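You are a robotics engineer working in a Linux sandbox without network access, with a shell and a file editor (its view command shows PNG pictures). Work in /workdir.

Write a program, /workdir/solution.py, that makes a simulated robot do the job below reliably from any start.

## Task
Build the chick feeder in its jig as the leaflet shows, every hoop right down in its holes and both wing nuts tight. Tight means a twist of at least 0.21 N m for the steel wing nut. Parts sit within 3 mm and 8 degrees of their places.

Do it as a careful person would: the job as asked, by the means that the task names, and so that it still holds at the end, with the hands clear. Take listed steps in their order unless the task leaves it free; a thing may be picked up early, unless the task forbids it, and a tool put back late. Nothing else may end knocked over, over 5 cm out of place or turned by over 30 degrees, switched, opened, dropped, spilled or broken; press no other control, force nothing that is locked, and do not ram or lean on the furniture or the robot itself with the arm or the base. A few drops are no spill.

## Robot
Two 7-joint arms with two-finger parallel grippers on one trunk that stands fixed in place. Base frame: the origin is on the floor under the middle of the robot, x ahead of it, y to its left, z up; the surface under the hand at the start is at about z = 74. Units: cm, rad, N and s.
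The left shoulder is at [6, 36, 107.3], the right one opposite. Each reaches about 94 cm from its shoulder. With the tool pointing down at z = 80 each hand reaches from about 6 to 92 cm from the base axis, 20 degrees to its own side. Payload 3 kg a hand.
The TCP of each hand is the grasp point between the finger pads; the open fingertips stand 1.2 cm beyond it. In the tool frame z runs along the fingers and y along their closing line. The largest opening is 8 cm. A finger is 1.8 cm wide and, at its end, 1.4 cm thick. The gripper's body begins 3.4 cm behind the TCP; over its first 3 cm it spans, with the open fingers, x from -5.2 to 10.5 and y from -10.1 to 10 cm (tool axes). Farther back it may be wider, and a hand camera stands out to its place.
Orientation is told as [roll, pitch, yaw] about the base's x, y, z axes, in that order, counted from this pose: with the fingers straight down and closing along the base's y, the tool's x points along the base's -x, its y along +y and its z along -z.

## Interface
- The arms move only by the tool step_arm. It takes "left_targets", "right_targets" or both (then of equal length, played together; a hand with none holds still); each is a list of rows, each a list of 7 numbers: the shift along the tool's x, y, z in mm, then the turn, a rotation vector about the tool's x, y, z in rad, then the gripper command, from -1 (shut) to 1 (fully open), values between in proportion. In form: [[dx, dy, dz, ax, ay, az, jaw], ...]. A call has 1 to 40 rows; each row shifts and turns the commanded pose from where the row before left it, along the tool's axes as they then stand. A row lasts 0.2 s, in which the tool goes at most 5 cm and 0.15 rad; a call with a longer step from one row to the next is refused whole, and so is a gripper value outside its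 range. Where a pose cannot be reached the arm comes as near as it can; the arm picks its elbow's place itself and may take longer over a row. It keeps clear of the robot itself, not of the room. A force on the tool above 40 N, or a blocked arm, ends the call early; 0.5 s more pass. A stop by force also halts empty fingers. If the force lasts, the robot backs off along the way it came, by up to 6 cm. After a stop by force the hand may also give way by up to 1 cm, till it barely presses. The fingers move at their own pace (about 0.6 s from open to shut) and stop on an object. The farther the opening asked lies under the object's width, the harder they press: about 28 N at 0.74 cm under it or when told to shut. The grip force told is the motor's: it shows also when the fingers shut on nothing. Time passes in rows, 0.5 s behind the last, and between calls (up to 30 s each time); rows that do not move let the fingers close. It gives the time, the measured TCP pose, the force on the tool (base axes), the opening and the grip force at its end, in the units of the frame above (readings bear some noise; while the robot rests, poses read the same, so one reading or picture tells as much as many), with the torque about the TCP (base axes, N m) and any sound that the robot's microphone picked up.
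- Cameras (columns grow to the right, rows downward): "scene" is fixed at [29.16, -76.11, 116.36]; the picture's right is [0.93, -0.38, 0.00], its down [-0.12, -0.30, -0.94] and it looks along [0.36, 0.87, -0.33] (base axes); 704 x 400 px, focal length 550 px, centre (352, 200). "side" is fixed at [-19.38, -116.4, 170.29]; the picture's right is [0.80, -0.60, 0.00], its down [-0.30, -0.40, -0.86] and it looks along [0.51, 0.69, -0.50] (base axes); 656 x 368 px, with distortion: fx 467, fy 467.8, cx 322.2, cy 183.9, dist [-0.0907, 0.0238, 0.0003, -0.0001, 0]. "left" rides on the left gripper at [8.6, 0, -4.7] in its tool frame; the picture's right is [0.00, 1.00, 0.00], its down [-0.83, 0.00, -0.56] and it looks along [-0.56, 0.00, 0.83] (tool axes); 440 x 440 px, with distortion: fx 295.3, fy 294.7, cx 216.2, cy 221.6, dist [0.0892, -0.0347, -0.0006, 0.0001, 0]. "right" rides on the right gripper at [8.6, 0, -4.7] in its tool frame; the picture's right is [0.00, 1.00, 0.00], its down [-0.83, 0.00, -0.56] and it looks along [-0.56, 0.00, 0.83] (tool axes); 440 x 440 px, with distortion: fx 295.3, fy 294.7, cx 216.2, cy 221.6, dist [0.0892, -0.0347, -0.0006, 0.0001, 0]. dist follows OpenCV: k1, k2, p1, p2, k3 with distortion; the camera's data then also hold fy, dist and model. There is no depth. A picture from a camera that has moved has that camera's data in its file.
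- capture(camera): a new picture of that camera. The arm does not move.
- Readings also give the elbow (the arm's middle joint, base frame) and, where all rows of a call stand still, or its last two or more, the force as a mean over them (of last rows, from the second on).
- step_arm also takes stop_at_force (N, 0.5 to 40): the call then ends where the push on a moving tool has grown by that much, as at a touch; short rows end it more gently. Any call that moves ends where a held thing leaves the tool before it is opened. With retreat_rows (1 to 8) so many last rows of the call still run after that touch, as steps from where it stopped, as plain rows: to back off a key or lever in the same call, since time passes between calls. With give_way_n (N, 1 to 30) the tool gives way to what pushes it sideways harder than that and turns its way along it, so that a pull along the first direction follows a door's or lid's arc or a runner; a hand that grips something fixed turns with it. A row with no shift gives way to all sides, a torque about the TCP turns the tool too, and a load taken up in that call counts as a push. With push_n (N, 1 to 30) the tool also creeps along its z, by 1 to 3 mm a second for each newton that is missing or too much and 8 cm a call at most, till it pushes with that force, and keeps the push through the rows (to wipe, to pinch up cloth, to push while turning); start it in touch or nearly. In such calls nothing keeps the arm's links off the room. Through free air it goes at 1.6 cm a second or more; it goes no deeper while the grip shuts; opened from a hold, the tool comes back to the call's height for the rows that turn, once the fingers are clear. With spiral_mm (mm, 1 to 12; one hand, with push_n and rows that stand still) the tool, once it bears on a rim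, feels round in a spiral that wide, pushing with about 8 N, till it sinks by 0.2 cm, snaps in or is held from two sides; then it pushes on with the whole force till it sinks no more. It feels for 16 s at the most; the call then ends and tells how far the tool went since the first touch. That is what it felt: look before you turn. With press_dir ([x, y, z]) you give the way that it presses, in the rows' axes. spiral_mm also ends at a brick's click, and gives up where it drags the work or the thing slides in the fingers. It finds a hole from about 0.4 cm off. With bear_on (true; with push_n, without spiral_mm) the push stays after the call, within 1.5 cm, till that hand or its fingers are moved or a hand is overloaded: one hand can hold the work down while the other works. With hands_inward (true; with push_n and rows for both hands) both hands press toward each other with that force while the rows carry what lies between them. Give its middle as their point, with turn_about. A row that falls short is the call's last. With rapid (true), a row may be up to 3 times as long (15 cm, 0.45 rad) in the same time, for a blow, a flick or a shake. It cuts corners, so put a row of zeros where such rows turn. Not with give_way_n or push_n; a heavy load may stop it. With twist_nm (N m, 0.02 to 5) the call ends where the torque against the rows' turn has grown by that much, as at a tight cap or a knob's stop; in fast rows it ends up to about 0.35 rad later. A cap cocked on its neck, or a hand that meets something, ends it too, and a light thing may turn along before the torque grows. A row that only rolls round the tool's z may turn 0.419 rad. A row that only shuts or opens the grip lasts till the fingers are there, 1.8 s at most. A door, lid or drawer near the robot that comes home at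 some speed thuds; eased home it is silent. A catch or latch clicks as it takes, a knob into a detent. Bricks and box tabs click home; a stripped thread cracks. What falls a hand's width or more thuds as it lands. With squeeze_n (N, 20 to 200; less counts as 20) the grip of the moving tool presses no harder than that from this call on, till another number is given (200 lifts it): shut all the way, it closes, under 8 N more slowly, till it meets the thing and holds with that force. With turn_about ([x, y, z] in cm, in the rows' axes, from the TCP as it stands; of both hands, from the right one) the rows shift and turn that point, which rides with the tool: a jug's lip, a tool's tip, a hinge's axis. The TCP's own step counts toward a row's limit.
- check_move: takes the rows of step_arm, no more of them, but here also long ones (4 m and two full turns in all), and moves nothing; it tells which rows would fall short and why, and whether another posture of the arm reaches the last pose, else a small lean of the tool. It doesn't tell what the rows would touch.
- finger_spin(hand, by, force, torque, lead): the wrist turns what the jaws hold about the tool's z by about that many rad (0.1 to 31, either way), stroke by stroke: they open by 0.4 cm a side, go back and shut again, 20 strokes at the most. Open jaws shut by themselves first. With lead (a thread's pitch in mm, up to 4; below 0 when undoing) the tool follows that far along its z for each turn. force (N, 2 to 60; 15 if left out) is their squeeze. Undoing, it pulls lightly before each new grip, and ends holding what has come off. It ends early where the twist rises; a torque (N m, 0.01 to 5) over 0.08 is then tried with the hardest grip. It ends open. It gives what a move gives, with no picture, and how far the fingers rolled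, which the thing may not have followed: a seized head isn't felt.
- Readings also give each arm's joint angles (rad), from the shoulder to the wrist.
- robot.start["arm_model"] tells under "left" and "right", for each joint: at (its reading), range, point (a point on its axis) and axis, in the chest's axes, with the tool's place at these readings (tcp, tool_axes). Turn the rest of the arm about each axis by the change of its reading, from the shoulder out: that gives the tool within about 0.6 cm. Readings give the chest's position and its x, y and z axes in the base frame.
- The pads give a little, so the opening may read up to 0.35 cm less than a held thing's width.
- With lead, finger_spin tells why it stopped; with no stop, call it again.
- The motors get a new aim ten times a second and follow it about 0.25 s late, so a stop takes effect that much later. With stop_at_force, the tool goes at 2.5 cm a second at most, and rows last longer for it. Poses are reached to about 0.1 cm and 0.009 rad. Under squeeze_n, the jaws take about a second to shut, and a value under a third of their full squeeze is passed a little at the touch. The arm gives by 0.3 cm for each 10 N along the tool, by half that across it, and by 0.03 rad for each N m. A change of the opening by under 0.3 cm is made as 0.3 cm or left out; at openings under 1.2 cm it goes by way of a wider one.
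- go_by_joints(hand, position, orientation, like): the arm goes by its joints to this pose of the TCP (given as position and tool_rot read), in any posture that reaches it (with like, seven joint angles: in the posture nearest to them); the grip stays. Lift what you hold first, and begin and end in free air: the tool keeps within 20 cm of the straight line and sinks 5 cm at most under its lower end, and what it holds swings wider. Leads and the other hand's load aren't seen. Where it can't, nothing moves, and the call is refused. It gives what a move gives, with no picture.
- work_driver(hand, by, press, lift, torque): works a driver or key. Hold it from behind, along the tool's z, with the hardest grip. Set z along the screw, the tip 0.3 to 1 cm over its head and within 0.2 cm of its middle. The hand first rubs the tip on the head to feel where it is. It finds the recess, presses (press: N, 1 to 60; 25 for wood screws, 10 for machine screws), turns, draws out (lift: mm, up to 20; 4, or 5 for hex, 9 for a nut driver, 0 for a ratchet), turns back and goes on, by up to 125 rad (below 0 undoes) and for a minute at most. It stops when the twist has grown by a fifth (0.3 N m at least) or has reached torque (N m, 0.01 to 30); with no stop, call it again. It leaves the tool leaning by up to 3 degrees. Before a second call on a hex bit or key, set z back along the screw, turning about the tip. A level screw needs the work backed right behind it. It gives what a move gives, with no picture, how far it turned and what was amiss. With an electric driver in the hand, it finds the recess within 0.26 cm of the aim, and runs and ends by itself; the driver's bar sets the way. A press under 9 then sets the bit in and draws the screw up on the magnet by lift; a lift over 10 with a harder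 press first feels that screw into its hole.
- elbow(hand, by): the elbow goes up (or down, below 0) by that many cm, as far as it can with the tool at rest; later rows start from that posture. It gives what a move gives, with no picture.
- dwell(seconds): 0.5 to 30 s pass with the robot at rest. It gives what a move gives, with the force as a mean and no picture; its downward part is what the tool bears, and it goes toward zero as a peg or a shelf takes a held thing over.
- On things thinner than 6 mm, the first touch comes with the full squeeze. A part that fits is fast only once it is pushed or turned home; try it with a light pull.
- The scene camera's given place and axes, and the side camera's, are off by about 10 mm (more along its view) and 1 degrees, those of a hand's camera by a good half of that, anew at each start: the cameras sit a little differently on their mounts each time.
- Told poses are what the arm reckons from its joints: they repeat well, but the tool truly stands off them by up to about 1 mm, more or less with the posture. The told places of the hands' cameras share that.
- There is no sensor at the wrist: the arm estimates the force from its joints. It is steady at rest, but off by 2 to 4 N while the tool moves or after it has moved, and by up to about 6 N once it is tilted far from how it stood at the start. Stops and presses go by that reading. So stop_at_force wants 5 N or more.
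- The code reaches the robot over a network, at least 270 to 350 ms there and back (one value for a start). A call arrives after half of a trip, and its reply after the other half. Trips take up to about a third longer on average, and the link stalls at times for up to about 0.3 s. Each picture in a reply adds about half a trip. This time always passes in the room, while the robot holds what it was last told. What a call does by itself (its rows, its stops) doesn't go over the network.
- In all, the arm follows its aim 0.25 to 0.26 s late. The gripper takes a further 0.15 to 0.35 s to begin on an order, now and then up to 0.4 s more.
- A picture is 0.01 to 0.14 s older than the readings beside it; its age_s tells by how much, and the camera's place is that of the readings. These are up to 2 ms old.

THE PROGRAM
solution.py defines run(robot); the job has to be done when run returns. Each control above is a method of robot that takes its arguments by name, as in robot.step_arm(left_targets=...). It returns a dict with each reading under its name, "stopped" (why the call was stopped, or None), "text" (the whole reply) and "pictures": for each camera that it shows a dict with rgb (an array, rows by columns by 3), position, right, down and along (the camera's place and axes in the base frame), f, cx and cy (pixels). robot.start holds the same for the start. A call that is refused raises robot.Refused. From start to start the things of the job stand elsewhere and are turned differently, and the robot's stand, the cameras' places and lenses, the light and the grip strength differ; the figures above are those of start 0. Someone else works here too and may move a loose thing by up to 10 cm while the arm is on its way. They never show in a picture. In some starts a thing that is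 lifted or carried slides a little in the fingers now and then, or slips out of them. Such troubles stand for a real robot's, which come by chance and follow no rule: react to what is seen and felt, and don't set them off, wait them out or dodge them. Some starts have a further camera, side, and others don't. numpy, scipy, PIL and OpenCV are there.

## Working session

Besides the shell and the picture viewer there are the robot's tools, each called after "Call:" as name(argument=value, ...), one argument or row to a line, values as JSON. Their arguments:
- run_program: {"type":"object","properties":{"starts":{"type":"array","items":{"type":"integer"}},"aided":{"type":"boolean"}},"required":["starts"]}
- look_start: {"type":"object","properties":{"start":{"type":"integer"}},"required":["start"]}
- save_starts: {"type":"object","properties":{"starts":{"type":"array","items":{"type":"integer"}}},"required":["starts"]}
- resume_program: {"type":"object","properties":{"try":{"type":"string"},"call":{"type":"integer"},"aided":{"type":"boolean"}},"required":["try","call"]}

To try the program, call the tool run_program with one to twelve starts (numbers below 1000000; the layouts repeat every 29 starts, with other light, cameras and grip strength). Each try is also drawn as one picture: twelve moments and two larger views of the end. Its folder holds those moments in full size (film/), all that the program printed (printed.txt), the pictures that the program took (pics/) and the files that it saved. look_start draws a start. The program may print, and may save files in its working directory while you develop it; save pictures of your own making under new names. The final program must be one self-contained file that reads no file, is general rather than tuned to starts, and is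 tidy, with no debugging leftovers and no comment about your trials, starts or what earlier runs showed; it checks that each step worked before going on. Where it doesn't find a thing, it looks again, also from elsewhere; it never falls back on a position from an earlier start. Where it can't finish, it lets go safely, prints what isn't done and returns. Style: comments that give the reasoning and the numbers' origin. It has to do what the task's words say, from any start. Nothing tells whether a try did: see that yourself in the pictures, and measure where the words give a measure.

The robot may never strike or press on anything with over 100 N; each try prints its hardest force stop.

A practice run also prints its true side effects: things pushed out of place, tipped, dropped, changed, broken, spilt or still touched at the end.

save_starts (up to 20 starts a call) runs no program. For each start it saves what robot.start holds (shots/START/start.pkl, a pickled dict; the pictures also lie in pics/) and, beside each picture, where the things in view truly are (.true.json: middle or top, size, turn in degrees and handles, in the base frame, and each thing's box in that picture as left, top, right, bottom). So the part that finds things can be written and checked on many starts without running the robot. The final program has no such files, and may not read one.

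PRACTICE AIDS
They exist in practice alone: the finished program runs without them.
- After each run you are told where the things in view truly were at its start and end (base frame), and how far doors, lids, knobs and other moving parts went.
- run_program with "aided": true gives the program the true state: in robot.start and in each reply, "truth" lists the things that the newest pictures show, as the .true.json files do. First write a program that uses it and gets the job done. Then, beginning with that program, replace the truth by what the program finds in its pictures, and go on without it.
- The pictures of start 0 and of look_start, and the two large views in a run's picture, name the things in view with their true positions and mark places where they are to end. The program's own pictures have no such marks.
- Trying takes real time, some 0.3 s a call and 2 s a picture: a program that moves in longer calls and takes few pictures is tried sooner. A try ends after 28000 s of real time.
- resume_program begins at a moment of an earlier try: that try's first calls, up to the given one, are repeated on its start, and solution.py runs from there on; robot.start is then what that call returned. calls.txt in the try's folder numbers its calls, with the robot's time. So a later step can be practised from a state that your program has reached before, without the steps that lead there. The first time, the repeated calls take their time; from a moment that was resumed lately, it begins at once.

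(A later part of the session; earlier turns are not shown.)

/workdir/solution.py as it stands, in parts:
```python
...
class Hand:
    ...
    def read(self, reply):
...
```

Call:
run_program(
  starts=[252,253,254,255,256,257,258,259,260,261,262,263],
)

```text
start 252: the program ran to its end; ended at 1942 s after 1000 calls; force stops 0; side effects: none; picture: runs/070_start252/film.png
truly, at the start (base frame, cm): trough partition middle [53.7, 36.7, 77.2], turned -107.0 degrees; trough partition middle [52.5, 32.9, 77.2], turned -107.0 degrees; wire hoop middle [81.8, 28.6, 77.5], turned -98.0 degrees; wire hoop middle [81.4, 25.4, 77.5], turned -98.0 degrees; wire hoop middle [81.0, 22.2, 77.5], turned -98.0 degrees; wire hoop middle [80.5, 19.0, 77.5], turned -98.0 degrees; wire hoop middle [80.1, 15.8, 77.5], turned -98.0 degrees; wire hoop middle [79.7, 12.8, 77.5], turned -98.0 degrees; wire hoop middle [79.2, 9.5, 77.5], turned -98.0 degrees; wire hoop middle [78.8, 6.4, 77.5], turned -98.0 degrees; fork bracket middle [53.3, -9.6, 80.2], turned -146.0 degrees; fork bracket middle [50.7, -29.9, 80.2], turned 138.0 degrees; red spinner bar middle [82.6, -13.8, 74.8], turned -90.0 degrees; steel wing nut middle [73.4, -16.7, 74.7], turned -76.0 degrees; steel wing nut middle [72.0, -5.3, 74.7], turned -100.0 degrees; partition block middle [53.1, 34.8, 75.0], turned -107.0 degrees
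truly, at the end (base frame, cm): trough partition middle [64.1, -2.6, 78.1], turned -90.0 degrees; trough partition middle [64.0, 8.6, 78.1], turned -90.0 degrees; wire hoop middle [64.0, 12.7, 80.9], turned -90.0 degrees; wire hoop middle [64.0, 9.9, 80.9], turned -90.0 degrees; wire hoop middle [64.0, 7.1, 80.9], turned -90.0 degrees; wire hoop middle [64.0, 4.3, 80.9], turned -90.0 degrees; wire hoop middle [64.1, 1.5, 80.9], turned -90.0 degrees; wire hoop middle [64.1, -1.3, 80.9], turned -90.0 degrees; wire hoop middle [64.0, -4.1, 80.9], turned -90.0 degrees; wire hoop middle [64.1, -6.9, 80.9], turned -90.0 degrees; fork bracket middle [63.9, -12.3, 81.7], turned -90.0 degrees; fork bracket middle [64.1, 18.3, 81.7], turned 92.0 degrees; red spinner bar middle [64.0, 3.1, 86.5], turned -90.0 degrees; steel wing nut middle [64.0, -13.6, 76.7], turned 115.0 degrees; steel wing nut middle [64.1, 19.6, 76.7], turned -64.0 degrees; partition block middle [53.2, 34.8, 75.0], turned -107.0 degrees
the chick feeder is built

start 253: the program ran to its end; ended at 1965 s after 1004 calls; force stops 0; side effects: none; picture: runs/070_start253/film.png
truly, at the start (base frame, cm): trough partition middle [58.3, 34.3, 77.2], turned -75.0 degrees; trough partition middle [59.3, 30.5, 77.2], turned -75.0 degrees; wire hoop middle [76.5, 30.8, 77.5], turned -87.0 degrees; wire hoop middle [76.7, 27.5, 77.5], turned -87.0 degrees; wire hoop middle [76.8, 24.3, 77.5], turned -87.0 degrees; wire hoop middle [77.0, 21.1, 77.5], turned -87.0 degrees; wire hoop middle [77.1, 17.9, 77.5], turned -87.0 degrees; wire hoop middle [77.3, 14.8, 77.5], turned -87.0 degrees; wire hoop middle [77.4, 11.5, 77.5], turned -87.0 degrees; wire hoop middle [77.6, 8.4, 77.5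], turned -87.0 degrees; fork bracket middle [65.3, -30.3, 80.2], turned -99.0 degrees; fork bracket middle [45.5, -30.5, 80.2], turned -155.0 degrees; red spinner bar middle [82.8, -15.9, 74.8], turned -90.0 degrees; steel wing nut middle [72.4, -17.2, 74.7], turned -60.0 degrees; steel wing nut middle [74.4, -27.7, 74.7], turned 98.0 degrees; feeder trough middle [64.0, -2.0, 77.3], turned -90.0 degrees
truly, at the end (base frame, cm): trough partition middle [64.0, 3.6, 78.1], turned -90.0 degrees; trough partition middle [64.1, -7.6, 78.1], turned -90.0 degrees; wire hoop middle [64.1, 7.6, 80.9], turned -90.0 degrees; wire hoop middle [64.0, 4.8, 80.9], turned -90.0 degrees; wire hoop middle [64.1, 2.0, 80.9], turned -90.0 degrees; wire hoop middle [64.1, -0.8, 80.9], turned -90.0 degrees; wire hoop middle [64.1, -3.6, 80.9], turned -90.0 degrees; wire hoop middle [64.2, -6.4, 80.9], turned -90.0 degrees; wire hoop middle [64.1, -9.2, 80.9], turned -90.0 degrees; wire hoop middle [64.1, -12.0, 80.9], turned 90.0 degrees; fork bracket middle [64.0, -17.4, 81.7], turned -90.0 degrees; fork bracket middle [64.0, 13.2, 81.7], turned 89.0 degrees; red spinner bar middle [63.9, -2.0, 86.5], turned -90.0 degrees; steel wing nut middle [64.1, 14.5, 76.7], turned -67.0 degrees; steel wing nut middle [64.1, -18.7, 76.7], turned -62.0 degrees; partition block middle [58.8, 32.6, 75.0], turned -74.0 degrees
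the chick feeder is built

start 254: the program ran to its end; ended at 1954 s after 1006 calls; force stops 0; side effects: none; picture: runs/070_start254/film.png
truly, at the start (base frame, cm): trough partition middle [47.7, 16.4, 77.2], turned -66.0 degrees; trough partition middle [49.3, 12.7, 77.2], turned -66.0 degrees; wire hoop middle [77.3, 14.8, 77.5], turned -107.0 degrees; wire hoop middle [76.3, 11.6, 77.5], turned -107.0 degrees; wire hoop middle [75.4, 8.6, 77.5], turned -107.0 degrees; wire hoop middle [74.5, 5.5, 77.5], turned -107.0 degrees; wire hoop middle [73.5, 2.4, 77.5], turned -107.0 degrees; wire hoop middle [72.6, -0.5, 77.5], turned -107.0 degrees; wire hoop middle [71.7, -3.7, 77.5], turned -107.0 degrees; wire hoop middle [70.8, -6.6, 77.5], turned -107.0 degrees; fork bracket middle [49.2, -31.6, 80.2], turned -72.0 degrees; fork bracket middle [62.8, -39.2, 80.2], turned 106.0 degrees; red spinner bar middle [81.2, -28.9, 74.8], turned 93.0 degrees; steel wing nut middle [68.1, -22.6, 74.7], turned -123.0 degrees; steel wing nut middle [75.1, -27.3, 74.7], turned -20.0 degrees; feeder trough middle [59.0, -12.0, 77.3], turned -90.0 degrees
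truly, at the end (base frame, cm): trough partition middle [59.1, -6.3, 78.1], turned -90.0 degrees; trough partition middle [59.0, -17.6, 78.1], turned -91.0 degrees; wire hoop middle [59.0, -2.3, 80.9], turned -90.0 degrees; wire hoop middle [59.1, -5.1, 80.9], turned -90.0 degrees; wire hoop middle [59.0, -7.9, 80.9], turned -90.0 degrees; wire hoop middle [59.1, -10.7, 80.9], turned -90.0 degrees; wire hoop middle [59.1, -13.5, 80.9], turned -90.0 degrees; wire hoop middle [59.2, -16.3, 80.9], turned -90.0 degrees; wire hoop middle [59.1, -19.1, 80.9], turned -90.0 degrees; wire hoop middle [59.1, -21.9, 80.9], turned -90.0 degrees; fork bracket middle [59.1, -27.3, 81.7], turned -90.0 degrees; fork bracket middle [59.0, 3.3, 81.7], turned 90.0 degrees; red spinner bar middle [59.1, -11.9, 86.5], turned -90.0 degrees; steel wing nut middle [59.1, -28.6, 76.7], turned -63.0 degrees; steel wing nut middle [59.1, 4.6, 76.7], turned 118.0 degrees; partition block middle [48.5, 14.7, 75.0], turned -66.0 degrees
the chick feeder is built

start 255: the program ran to its end; ended at 2053 s after 1025 calls; force stops 0; side effects: none; picture: runs/070_start255/film.png
truly, at the start (base frame, cm): trough partition middle [54.4, 18.4, 77.2], turned -80.0 degrees; trough partition middle [55.1, 14.4, 77.2], turned -80.0 degrees; wire hoop middle [77.6, 15.3, 77.5], turned -93.0 degrees; wire hoop middle [77.4, 12.0, 77.5], turned -93.0 degrees; wire hoop middle [77.3, 8.8, 77.5], turned -93.0 degrees; wire hoop middle [77.1, 5.7, 77.5], turned -93.0 degrees; wire hoop middle [76.9, 2.5, 77.5], turned -93.0 degrees; wire hoop middle [76.7, -0.6, 77.5], turned -93.0 degrees; wire hoop middle [76.5, -3.9, 77.5], turned -93.0 degrees; wire hoop middle [76.4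, -7.0, 77.5], turned -93.0 degrees; fork bracket middle [56.3, -35.5, 80.2], turned -160.0 degrees; fork bracket middle [72.0, -36.4, 80.2], turned 122.0 degrees; red spinner bar middle [78.0, -28.0, 74.8], turned -90.0 degrees; steel wing nut middle [69.2, -25.4, 74.7], turned 74.0 degrees; steel wing nut middle [73.8, -20.2, 74.7], turned -78.0 degrees; partition block middle [54.8, 16.4, 75.0], turned -80.0 degrees
truly, at the end (base frame, cm): trough partition middle [59.0, -6.3, 78.1], turned -90.0 degrees; trough partition middle [59.1, -17.5, 78.1], turned -90.0 degrees; wire hoop middle [59.1, -2.3, 80.9], turned -90.0 degrees; wire hoop middle [59.0, -5.0, 80.9], turned -90.0 degrees; wire hoop middle [59.0, -7.9, 80.9], turned -90.0 degrees; wire hoop middle [59.1, -10.6, 80.9], turned -90.0 degrees; wire hoop middle [59.1, -13.5, 80.9], turned -90.0 degrees; wire hoop middle [59.1, -16.2, 80.9], turned -90.0 degrees; wire hoop middle [59.1, -19.0, 80.9], turned -90.0 degrees; wire hoop middle [59.2, -21.8, 80.9], turned -90.0 degrees; fork bracket middle [59.0, -27.3, 81.7], turned -90.0 degrees; fork bracket middle [59.1, 3.3, 81.7], turned 89.0 degrees; red spinner bar middle [59.1, -12.0, 86.5], turned -90.0 degrees; steel wing nut middle [59.1, -28.5, 76.7], turned -55.0 degrees; steel wing nut middle [59.1, 4.7, 76.7], turned -71.0 degrees; partition block middle [54.7, 16.4, 75.0], turned -80.0 degrees
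the bracket is not where it was: looking again
the chick feeder is built

start 256: the program ran to its end; ended at 2062 s after 1058 calls; force stops 0; side effects: none; picture: runs/070_start256/film.png
truly, at the start (base frame, cm): trough partition middle [50.1, 24.6, 77.2], turned -97.0 degrees; trough partition middle [49.6, 20.7, 77.2], turned -97.0 degrees; wire hoop middle [77.2, 17.9, 77.5], turned -88.0 degrees; wire hoop middle [77.3, 14.6, 77.5], turned -88.0 degrees; wire hoop middle [77.4, 11.4, 77.5], turned -88.0 degrees; wire hoop middle [77.5, 8.2, 77.5], turned -88.0 degrees; wire hoop middle [77.6, 5.0, 77.5], turned -88.0 degrees; wire hoop middle [77.6, 1.9, 77.5], turned -88.0 degrees; wire hoop middle [77.7, -1.4, 77.5], turned -88.0 degrees; wire hoop middle [77.8, -4.5, 77.5], turned -88.0 degrees; fork bracket middle [63.2, -36.5, 80.2], turned 57.0 degrees; fork bracket middle [48.4, -23.5, 80.2], turned -55.0 degrees; red spinner bar middle [81.2, -21.5, 74.8], turned -89.0 degrees; steel wing nut middle [73.5, -13.7, 74.7], turned 66.0 degrees; steel wing nut middle [70.1, -25.2, 74.7], turned -116.0 degrees; partition block middle [49.9, 22.7, 75.0], turned -97.0 degrees
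truly, at the end (base frame, cm): trough partition middle [59.0, -1.4, 78.1], turned -90.0 degrees; trough partition middle [59.1, -12.7, 78.1], turned -90.0 degrees; wire hoop middle [59.0, 2.8, 80.9], turned -90.0 degrees; wire hoop middle [59.0, 0.1, 80.9], turned -90.0 degrees; wire hoop middle [59.1, -2.8, 80.9], turned -90.0 degrees; wire hoop middle [59.2, -5.6, 80.9], turned -90.0 degrees; wire hoop middle [59.2, -8.4, 80.9], turned -90.0 degrees; wire hoop middle [59.2, -11.2, 80.9], turned -90.0 degrees; wire hoop middle [59.1, -13.9, 80.9], turned -90.0 degrees; wire hoop middle [59.1, -16.8, 80.9], turned -90.0 degrees; fork bracket middle [59.1, 8.2, 81.7], turned 90.0 degrees; fork bracket middle [59.0, -22.4, 81.7], turned -90.0 degrees; red spinner bar middle [59.0, -7.2, 86.5], turned -90.0 degrees; steel wing nut middle [59.1, -23.7, 76.7], turned -49.0 degrees; steel wing nut middle [59.1, 9.5, 76.7], turned -59.0 degrees; partition block middle [49.9, 22.7, 75.0], turned -96.0 degrees
the chick feeder is built

start 257: the program ran to its end; ended at 2070 s after 1061 calls; force stops 0; side effects: none; picture: runs/070_start257/film.png
truly, at the start (base frame, cm): trough partition middle [54.2, 21.9, 77.2], turned -125.0 degrees; trough partition middle [51.9, 18.6, 77.2], turned -125.0 degrees; wire hoop middle [75.7, 18.7, 77.5], turned -88.0 degrees; wire hoop middle [75.8, 15.4, 77.5], turned -88.0 degrees; wire hoop middle [75.9, 12.2, 77.5], turned -88.0 degrees; wire hoop middle [76.1, 9.0, 77.5], turned -88.0 degrees; wire hoop middle [76.2, 5.9, 77.5], turned -88.0 degrees; wire hoop middle [76.3, 2.8, 77.5], turned -88.0 degrees; wire hoop middle [76.4, -0.5, 77.5], turned -88.0 degrees; wire hoop middle [76.5, -3.6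, 77.5], turned -88.0 degrees; fork bracket middle [39.6, -25.7, 80.2], turned 159.0 degrees; fork bracket middle [53.4, -5.2, 80.2], turned -178.0 degrees; red spinner bar middle [80.9, -26.3, 74.8], turned -88.0 degrees; steel wing nut middle [75.3, -16.6, 74.7], turned -84.0 degrees; steel wing nut middle [65.2, -32.2, 74.7], turned -82.0 degrees; partition block middle [53.0, 20.2, 75.0], turned -125.0 degrees
truly, at the end (base frame, cm): trough partition middle [64.2, -12.5, 78.1], turned -90.0 degrees; trough partition middle [64.2, -1.3, 78.1], turned 90.0 degrees; wire hoop middle [64.0, 2.8, 80.9], turned -90.0 degrees; wire hoop middle [64.0, -0.1, 80.9], turned -90.0 degrees; wire hoop middle [64.1, -2.9, 80.9], turned -90.0 degrees; wire hoop middle [64.1, -5.7, 80.9], turned -90.0 degrees; wire hoop middle [64.1, -8.5, 80.9], turned -90.0 degrees; wire hoop middle [64.2, -11.2, 80.9], turned 90.0 degrees; wire hoop middle [64.2, -14.0, 80.9], turned 90.0 degrees; wire hoop middle [64.1, -16.9, 80.9], turned 90.0 degrees; fork bracket middle [63.9, 8.4, 81.7], turned 88.0 degrees; fork bracket middle [64.1, -22.2, 81.7], turned -89.0 degrees; red spinner bar middle [64.0, -6.8, 86.5], turned 90.0 degrees; steel wing nut middle [64.1, 9.7, 76.7], turned -63.0 degrees; steel wing nut middle [64.1, -23.5, 76.7], turned 123.0 degrees; partition block middle [53.0, 20.2, 75.0], turned -125.0 degrees
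the bar is not where it was: looking again
the bar slipped out of the jaws: looking again
the chick feeder is built

start 258: the program ran to its end; ended at 2065 s after 1031 calls; force stops 1, the hardest at 40 N; side effects: none; picture: runs/070_start258/film.png
truly, at the start (base frame, cm): trough partition middle [61.6, 31.3, 77.2], turned -91.0 degrees; trough partition middle [61.5, 27.3, 77.2], turned -91.0 degrees; wire hoop middle [73.0, 29.7, 77.5], turned -84.0 degrees; wire hoop middle [73.4, 26.5, 77.5], turned -84.0 degrees; wire hoop middle [73.7, 23.3, 77.5], turned -84.0 degrees; wire hoop middle [74.0, 20.1, 77.5], turned -84.0 degrees; wire hoop middle [74.4, 16.9, 77.5], turned -84.0 degrees; wire hoop middle [74.7, 13.8, 77.5], turned -84.0 degrees; wire hoop middle [75.0, 10.5, 77.5], turned -84.0 degrees; wire hoop middle [75.3, 7.5, 77.5], turned -84.0 degrees; fork bracket middle [45.8, 4.9, 80.2], turned -160.0 degrees; fork bracket middle [65.8, -28.7, 80.2], turned -17.0 degrees; red spinner bar middle [77.5, -12.6, 74.8], turned -89.0 degrees; steel wing nut middle [68.9, -0.5, 74.7], turned -95.0 degrees; steel wing nut middle [70.8, -9.3, 74.7], turned -163.0 degrees; feeder trough middle [59.0, 3.0, 77.3], turned -90.0 degrees
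truly, at the end (base frame, cm): trough partition middle [59.1, 8.7, 78.1], turned 90.0 degrees; trough partition middle [59.1, -2.5, 78.1], turned -90.0 degrees; wire hoop middle [59.0, 12.8, 80.9], turned -90.0 degrees; wire hoop middle [59.0, 10.0, 80.9], turned -90.0 degrees; wire hoop middle [59.0, 7.2, 80.9], turned -90.0 degrees; wire hoop middle [59.0, 4.4, 80.9], turned -90.0 degrees; wire hoop middle [59.0, 1.6, 80.9], turned -90.0 degrees; wire hoop middle [59.1, -1.2, 80.9], turned -90.0 degrees; wire hoop middle [59.1, -4.0, 80.9], turned -90.0 degrees; wire hoop middle [59.1, -6.8, 80.9], turned -90.0 degrees; fork bracket middle [59.2, 18.4, 81.7], turned 91.0 degrees; fork bracket middle [59.0, -12.2, 81.7], turned -88.0 degrees; red spinner bar middle [59.0, 3.0, 86.5], turned -91.0 degrees; steel wing nut middle [59.1, 19.7, 76.7], turned -42.0 degrees; steel wing nut middle [59.1, -13.5, 76.7], turned -44.0 degrees; rusty burner middle [61.5, -55.0, 75.9], turned -90.0 degrees
the chick feeder is built

start 259: the program ran to its end; ended at 2007 s after 1016 calls; force stops 0; side effects: none; picture: runs/070_start259/film.png
truly, at the start (base frame, cm): trough partition middle [62.7, 13.2, 77.2], turned -80.0 degrees; trough partition middle [63.4, 9.2, 77.2], turned -80.0 degrees; wire hoop middle [78.4, 11.6, 77.5], turned -95.0 degrees; wire hoop middle [78.1, 8.3, 77.5], turned -95.0 degrees; wire hoop middle [77.9, 5.1, 77.5], turned -95.0 degrees; wire hoop middle [77.6, 1.9, 77.5], turned -95.0 degrees; wire hoop middle [77.3, -1.3, 77.5], turned -95.0 degrees; wire hoop middle [77.1, -4.4, 77.5], turned -95.0 degrees; wire hoop middle [76.8, -7.7, 77.5], turned -95.0 degrees; wire hoop middle [76.6, -10.8, 77.5],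 turned -95.0 degrees; fork bracket middle [72.8, -43.1, 80.2], turned 63.0 degrees; fork bracket middle [53.5, -41.3, 80.2], turned 90.0 degrees; red spinner bar middle [84.1, -35.0, 74.8], turned -87.0 degrees; steel wing nut middle [78.2, -24.8, 74.7], turned -37.0 degrees; steel wing nut middle [73.7, -29.9, 74.7], turned 166.0 degrees; feeder trough middle [64.0, -17.0, 77.3], turned -90.0 degrees
truly, at the end (base frame, cm): trough partition middle [64.2, -11.3, 78.1], turned -90.0 degrees; trough partition middle [64.1, -22.4, 78.1], turned -90.0 degrees; wire hoop middle [64.1, -7.2, 80.9], turned -90.0 degrees; wire hoop middle [64.1, -10.0, 80.9], turned -90.0 degrees; wire hoop middle [64.1, -12.8, 80.9], turned -90.0 degrees; wire hoop middle [64.2, -15.6, 80.9], turned -90.0 degrees; wire hoop middle [64.2, -18.4, 80.9], turned -90.0 degrees; wire hoop middle [64.2, -21.2, 80.9], turned -90.0 degrees; wire hoop middle [64.2, -24.0, 80.9], turned -90.0 degrees; wire hoop middle [64.2, -26.8, 80.9], turned -90.0 degrees; fork bracket middle [64.0, -32.3, 81.7], turned -86.0 degrees; fork bracket middle [64.0, -1.6, 81.7], turned 88.0 degrees; red spinner bar middle [63.9, -16.9, 86.5], turned -90.0 degrees; steel wing nut middle [64.1, -0.3, 76.7], turned -56.0 degrees; steel wing nut middle [64.1, -33.5, 76.7], turned -57.0 degrees; feeder trough middle [64.1, -16.9, 77.3], turned -90.0 degrees
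the bar is not where it was: looking again
the chick feeder is built

start 260: the program ran to its end; ended at 2198 s after 1113 calls; force stops 0; side effects: none; picture: runs/070_start260/film.png
truly, at the start (base frame, cm): trough partition middle [58.5, 19.0, 77.2], turned -113.0 degrees; trough partition middle [56.9, 15.3, 77.2], turned -113.0 degrees; wire hoop middle [80.8, 31.6, 77.5], turned -87.0 degrees; wire hoop middle [81.0, 28.3, 77.5], turned -87.0 degrees; wire hoop middle [81.2, 25.1, 77.5], turned -87.0 degrees; wire hoop middle [81.3, 21.9, 77.5], turned -87.0 degrees; wire hoop middle [81.5, 18.7, 77.5], turned -87.0 degrees; wire hoop middle [81.7, 15.6, 77.5], turned -87.0 degrees; wire hoop middle [81.9, 12.3, 77.5], turned -87.0 degrees; wire hoop middle [82.1, 9.2, 77.5], turned -87.0 degrees; fork bracket middle [62.2, -29.3, 80.2], turned -136.0 degrees; fork bracket middle [50.3, -17.8, 80.2], turned -126.0 degrees; red spinner bar middle [87.3, -24.6, 74.8], turned -106.0 degrees; steel wing nut middle [78.8, -5.4, 74.7], turned 7.0 degrees; steel wing nut middle [77.7, -16.2, 74.7], turned -151.0 degrees; feeder trough middle [69.0, -2.0, 77.3], turned -90.0 degrees
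truly, at the end (base frame, cm): trough partition middle [69.1, -7.5, 78.1], turned -90.0 degrees; trough partition middle [69.2, 3.6, 78.1], turned -90.0 degrees; wire hoop middle [69.1, 8.0, 80.9], turned -90.0 degrees; wire hoop middle [69.2, 5.2, 80.9], turned -90.0 degrees; wire hoop middle [69.1, 2.4, 80.9], turned -90.0 degrees; wire hoop middle [69.1, -0.4, 80.9], turned -90.0 degrees; wire hoop middle [69.1, -3.2, 80.9], turned -90.0 degrees; wire hoop middle [69.2, -6.0, 80.9], turned -90.0 degrees; wire hoop middle [69.1, -8.8, 80.9], turned -90.0 degrees; wire hoop middle [69.2, -11.8, 80.9], turned -90.0 degrees; fork bracket middle [69.0, -17.2, 81.7], turned -89.0 degrees; fork bracket middle [69.1, 13.4, 81.7], turned 90.0 degrees; red spinner bar middle [69.0, -1.9, 86.5], turned -90.0 degrees; steel wing nut middle [69.1, 14.7, 76.7], turned -47.0 degrees; steel wing nut middle [69.1, -18.5, 76.7], turned 128.0 degrees; partition block middle [57.7, 17.2, 75.0], turned -113.0 degrees
the chick feeder is built

start 261: the program ran to its end; ended at 2444 s after 1200 calls; force stops 0; side effects: none; picture: runs/070_start261/film.png
truly, at the start (base frame, cm): trough partition middle [52.9, 24.0, 77.2], turned -100.0 degrees; trough partition middle [52.2, 20.1, 77.2], turned -100.0 degrees; wire hoop middle [82.2, 28.4, 77.5], turned -91.0 degrees; wire hoop middle [82.1, 25.1, 77.5], turned -91.0 degrees; wire hoop middle [82.0, 21.9, 77.5], turned -91.0 degrees; wire hoop middle [82.0, 18.7, 77.5], turned -91.0 degrees; wire hoop middle [81.9, 15.5, 77.5], turned -91.0 degrees; wire hoop middle [81.8, 12.4, 77.5], turned -91.0 degrees; wire hoop middle [81.8, 9.1, 77.5], turned -91.0 degrees; wire hoop middle [81.7, 6.0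, 77.5], turned -91.0 degrees; fork bracket middle [48.6, -26.8, 80.2], turned 18.0 degrees; fork bracket middle [61.9, -33.5, 80.2], turned -109.0 degrees; red spinner bar middle [82.6, -13.4, 74.8], turned -93.0 degrees; steel wing nut middle [72.2, -2.3, 75.0], turned -84.0 degrees; steel wing nut middle [71.8, -13.7, 74.7], turned 79.0 degrees; partition block middle [52.6, 22.1, 75.0], turned -100.0 degrees
truly, at the end (base frame, cm): trough partition middle [64.0, 3.6, 78.1], turned -90.0 degrees; trough partition middle [64.0, -7.6, 78.1], turned -90.0 degrees; wire hoop middle [64.0, 7.7, 80.9], turned -90.0 degrees; wire hoop middle [63.9, 4.9, 80.9], turned -90.0 degrees; wire hoop middle [63.9, 2.1, 80.9], turned -90.0 degrees; wire hoop middle [63.9, -0.7, 80.9], turned -90.0 degrees; wire hoop middle [63.9, -3.5, 80.9], turned -90.0 degrees; wire hoop middle [63.9, -6.3, 80.9], turned -90.0 degrees; wire hoop middle [63.9, -9.1, 80.9], turned -90.0 degrees; wire hoop middle [63.9, -11.9, 80.9], turned -90.0 degrees; fork bracket middle [63.9, 13.3, 81.7], turned 89.0 degrees; fork bracket middle [63.9, -17.5, 81.7], turned -88.0 degrees; red spinner bar middle [63.9, -1.9, 86.5], turned -90.0 degrees; steel wing nut middle [64.1, 14.6, 76.7], turned 119.0 degrees; steel wing nut middle [64.0, -18.6, 76.7], turned 117.0 degrees; partition block middle [52.6, 22.0, 75.0], turned -99.0 degrees
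the nut is not where it seemed to be: looking again
the bar is not where it was: looking again
the bar is not where it was: looking again
the bar is not where it was: looking again
the chick feeder is built

start 262: the program ran to its end; ended at 1916 s after 1018 calls; force stops 0; side effects: none; picture: runs/070_start262/film.png
truly, at the start (base frame, cm): trough partition middle [51.3, 15.6, 77.2], turned -100.0 degrees; trough partition middle [50.6, 11.7, 77.2], turned -100.0 degrees; wire hoop middle [75.8, 7.0, 77.5], turned -89.0 degrees; wire hoop middle [75.8, 3.7, 77.5], turned -89.0 degrees; wire hoop middle [75.9, 0.5, 77.5], turned -89.0 degrees; wire hoop middle [76.0, -2.7, 77.5], turned -89.0 degrees; wire hoop middle [76.1, -5.9, 77.5], turned -89.0 degrees; wire hoop middle [76.2, -9.0, 77.5], turned -89.0 degrees; wire hoop middle [76.2, -12.3, 77.5], turned -89.0 degrees; wire hoop middle [76.3, -15.4, 77.5], turned -89.0 degrees; fork bracket middle [51.3, -38.7, 80.2], turned -86.0 degrees; fork bracket middle [62.4, -48.1, 80.2], turned -7.0 degrees; red spinner bar middle [84.1, -35.3, 74.8], turned 14.0 degrees; steel wing nut middle [67.3, -11.5, 74.7], turned 170.0 degrees; steel wing nut middle [71.4, -22.2, 74.7], turned 14.0 degrees; feeder trough middle [59.0, -12.0, 77.3], turned -90.0 degrees
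truly, at the end (base frame, cm): trough partition middle [59.1, -6.3, 78.1], turned -90.0 degrees; trough partition middle [59.1, -17.5, 78.1], turned -90.0 degrees; wire hoop middle [59.1, -2.3, 80.9], turned -90.0 degrees; wire hoop middle [59.1, -5.1, 80.9], turned -90.0 degrees; wire hoop middle [59.0, -7.9, 80.9], turned -90.0 degrees; wire hoop middle [59.1, -10.7, 80.9], turned -90.0 degrees; wire hoop middle [59.1, -13.5, 80.9], turned -90.0 degrees; wire hoop middle [59.1, -16.3, 80.9], turned -90.0 degrees; wire hoop middle [59.1, -19.1, 80.9], turned -90.0 degrees; wire hoop middle [59.2, -21.9, 80.9], turned -90.0 degrees; fork bracket middle [59.0, -27.3, 81.7], turned -90.0 degrees; fork bracket middle [59.1, 3.3, 81.7], turned 91.0 degrees; red spinner bar middle [59.1, -12.0, 86.5], turned 90.0 degrees; steel wing nut middle [59.1, 4.6, 76.7], turned -63.0 degrees; steel wing nut middle [59.1, -28.6, 76.7], turned 125.0 degrees; partition block middle [51.0, 13.8, 75.0], turned -100.0 degrees
the chick feeder is built

start 263: the program ran to its end; ended at 1980 s after 1038 calls; force stops 1, the hardest at 40 N; side effects: none; picture: runs/070_start263/film.png
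truly, at the start (base frame, cm): trough partition middle [58.3, 29.9, 77.2], turned -89.0 degrees; trough partition middle [58.3, 25.9, 77.2], turned -89.0 degrees; wire hoop middle [73.5, 24.0, 77.5], turned -95.0 degrees; wire hoop middle [73.3, 20.7, 77.5], turned -95.0 degrees; wire hoop middle [73.0, 17.5, 77.5], turned -95.0 degrees; wire hoop middle [72.7, 14.3, 77.5], turned -95.0 degrees; wire hoop middle [72.5, 11.1, 77.5], turned -95.0 degrees; wire hoop middle [72.2, 8.0, 77.5], turned -95.0 degrees; wire hoop middle [72.0, 4.7, 77.5], turned -95.0 degrees; wire hoop middle [71.7, 1.6, 77.5], turned -95.0 degrees; fork bracket middle [38.2, -25.6, 80.2], turned 153.0 degrees; fork bracket middle [44.3, -12.5, 80.2], turned 135.0 degrees; red spinner bar middle [77.6, -15.9, 74.8], turned 89.0 degrees; steel wing nut middle [68.3, -7.5, 74.7], turned -33.0 degrees; steel wing nut middle [71.9, -15.5, 75.0], turned -129.0 degrees; feeder trough middle [59.0, -2.0, 77.3], turned -90.0 degrees
truly, at the end (base frame, cm): trough partition middle [59.0, 3.7, 78.1], turned -90.0 degrees; trough partition middle [59.1, -7.5, 78.1], turned -90.0 degrees; wire hoop middle [59.0, 8.0, 80.9], turned -90.0 degrees; wire hoop middle [59.0, 5.2, 80.9], turned -90.0 degrees; wire hoop middle [59.1, 2.4, 80.9], turned -90.0 degrees; wire hoop middle [59.1, -0.4, 80.9], turned -90.0 degrees; wire hoop middle [59.1, -3.2, 80.9], turned -90.0 degrees; wire hoop middle [59.1, -6.0, 80.9], turned -90.0 degrees; wire hoop middle [59.1, -8.8, 80.9], turned -90.0 degrees; wire hoop middle [59.1, -11.6, 80.9], turned -90.0 degrees; fork bracket middle [59.1, -17.3, 81.7], turned -89.0 degrees; fork bracket middle [59.0, 13.5, 81.7], turned 90.0 degrees; red spinner bar middle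 [59.0, -2.0, 86.5], turned 90.0 degrees; steel wing nut middle [59.1, 14.7, 76.7], turned -48.0 degrees; steel wing nut middle [59.1, -18.5, 76.7], turned 130.0 degrees; partition block middle [58.3, 27.9, 75.0], turned -89.0 degrees
the chick feeder is built
```

```bash
cd /workdir; ls runs/070_start261 runs/070_start261/pics | tail -50; tail -150 runs/070_start261/calls.txt | cut -c1-110 | grep -n "capture" | head -60
```

```text
751_right.json
751_right.png
754_right.json
754_right.png
760_right.json
760_right.png
764_right.json
764_right.png
766_right.json
766_right.png
775_right.json
775_right.png
794_right.json
794_right.png
814_right.json
814_right.png
834_right.json
834_right.png
853_right.json
853_right.png
873_right.json
873_right.png
892_right.json
892_right.png
903_right.json
903_right.png
907_right.json
907_right.png
909_right.json
909_right.png
911_right.json
911_right.png
914_right.json
914_right.png
929_right.json
929_right.png
936_right.json
936_right.png
944_right.json
944_right.png
946_right.json
946_right.png
950_left.json
950_left.png
952_left.json
952_left.png
956_right.json
956_right.png
959_right.json
959_right.png
1:1051 2098.6 s capture
4:1054 2106.5 s capture
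6:1056 2110.4 s capture
13:1063 2127.3 s capture
15:1065 2131.4 s capture
18:1068 2139.2 s capture
20:1070 2143.1 s capture
28:1078 2163.3 s capture
30:1080 2167.1 s capture
34:1084 2176.9 s capture
36:1086 2180.7 s capture
38:1088 2191.7 s capture
45:1095 2207.2 s capture
47:1097 2208.9 s capture
49:1099 2211.8 s capture
51:1101 2214.1 s capture
53:1103 2216.2 s capture
55:1105 2219.2 s capture
57:1107 2230.8 s capture
59:1109 2234.7 s capture
61:1111 2240.6 s capture
63:1113 2256.2 s capture
70:1120 2272.2 s capture
72:1122 2274.0 s capture
74:1124 2277.1 s capture
76:1126 2279.5 s capture
78:1128 2281.6 s capture
80:1130 2283.6 s capture
82:1132 2294.3 s capture
84:1134 2298.1 s capture
86:1136 2304.1 s capture
88:1138 2319.2 s capture
95:1145 2334.7 s capture
97:1147 2336.4 s capture
99:1149 2339.2 s capture
101:1151 2341.6 s capture
103:1153 2343.7 s capture
105:1155 2345.9 s capture
107:1157 2356.8 s capture
109:1159 2360.5 s capture
111:1161 2366.6 s capture
113:1163 2375.9 s capture
115:1165 2377.7 s capture
119:1169 2383.1 s capture
124:1174 2395.2 s capture
125:1175 2395.7 s capture
127:1177 2398.7 s capture
128:1178 2399.2 s capture
133:1183 2410.1 s capture
134:1184 2410.7 s capture
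138:1188 2417.3 s capture
139:1189 2417.9 s capture
142:1192 2425.6 s capture
144:1194 2429.0 s capture
147:1197 2436.4 s capture
149:1199 2439.7 s capture
```

View /workdir/runs/070_start261/film.png

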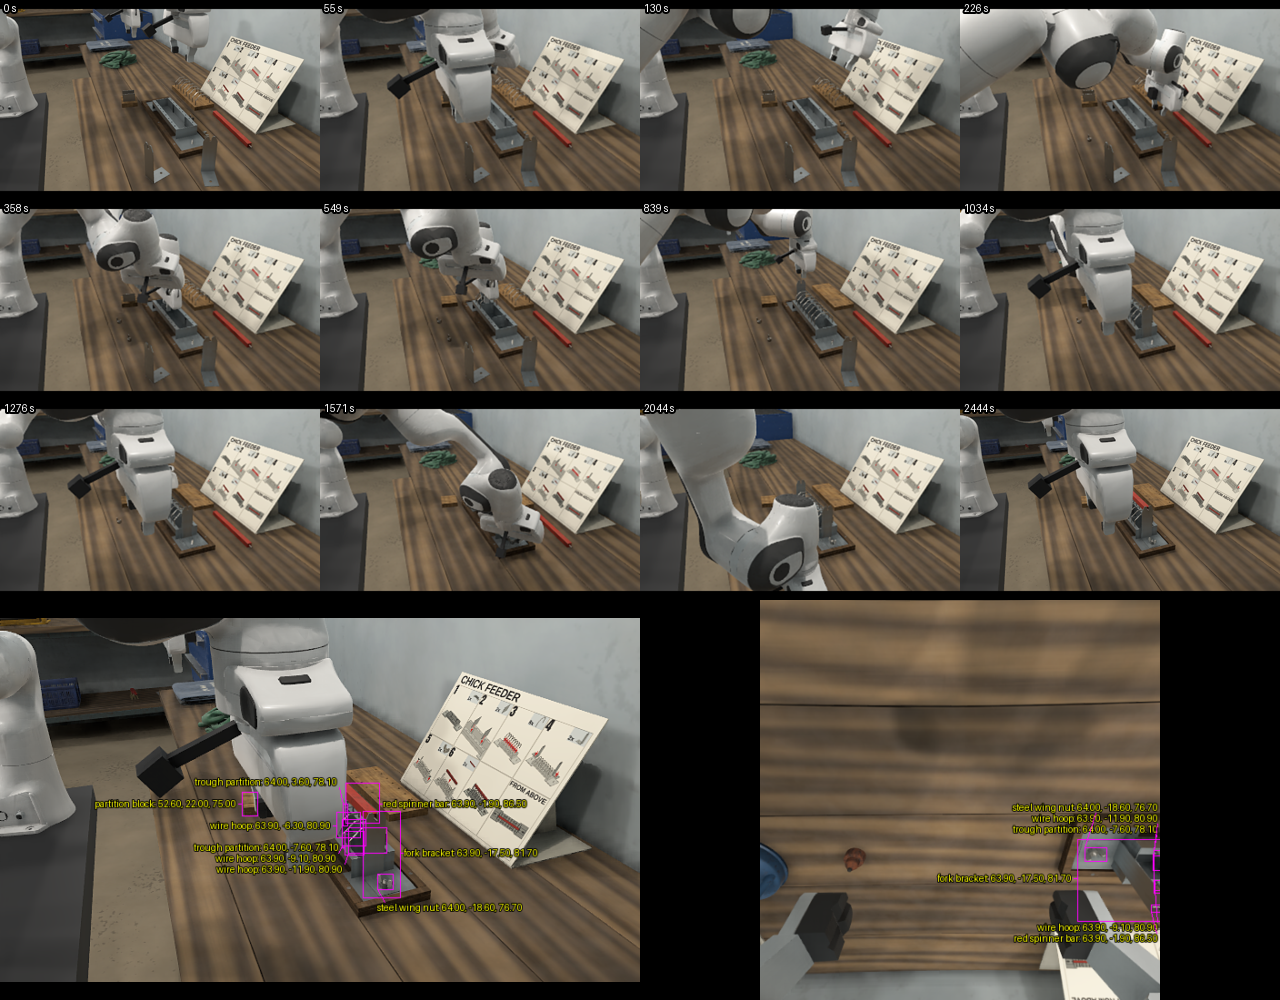

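```bash
cd /workdir && md5sum solution.py dev/final_v3.py && python3 dev/lint.py; python3 -c "import ast;ast.parse(open('solution.py').read());print('parses')"; wc -l solution.py; grep -nE "open\(|pickle|truth|imwrite|np\.save|\.save\(" solution.py | head
```

```text
586dc0d1c43b32d1cf8c747e348a4f48  solution.py
586dc0d1c43b32d1cf8c747e348a4f48  dev/final_v3.py
2634 lines; over 130: []
parses
2633 solution.py
```

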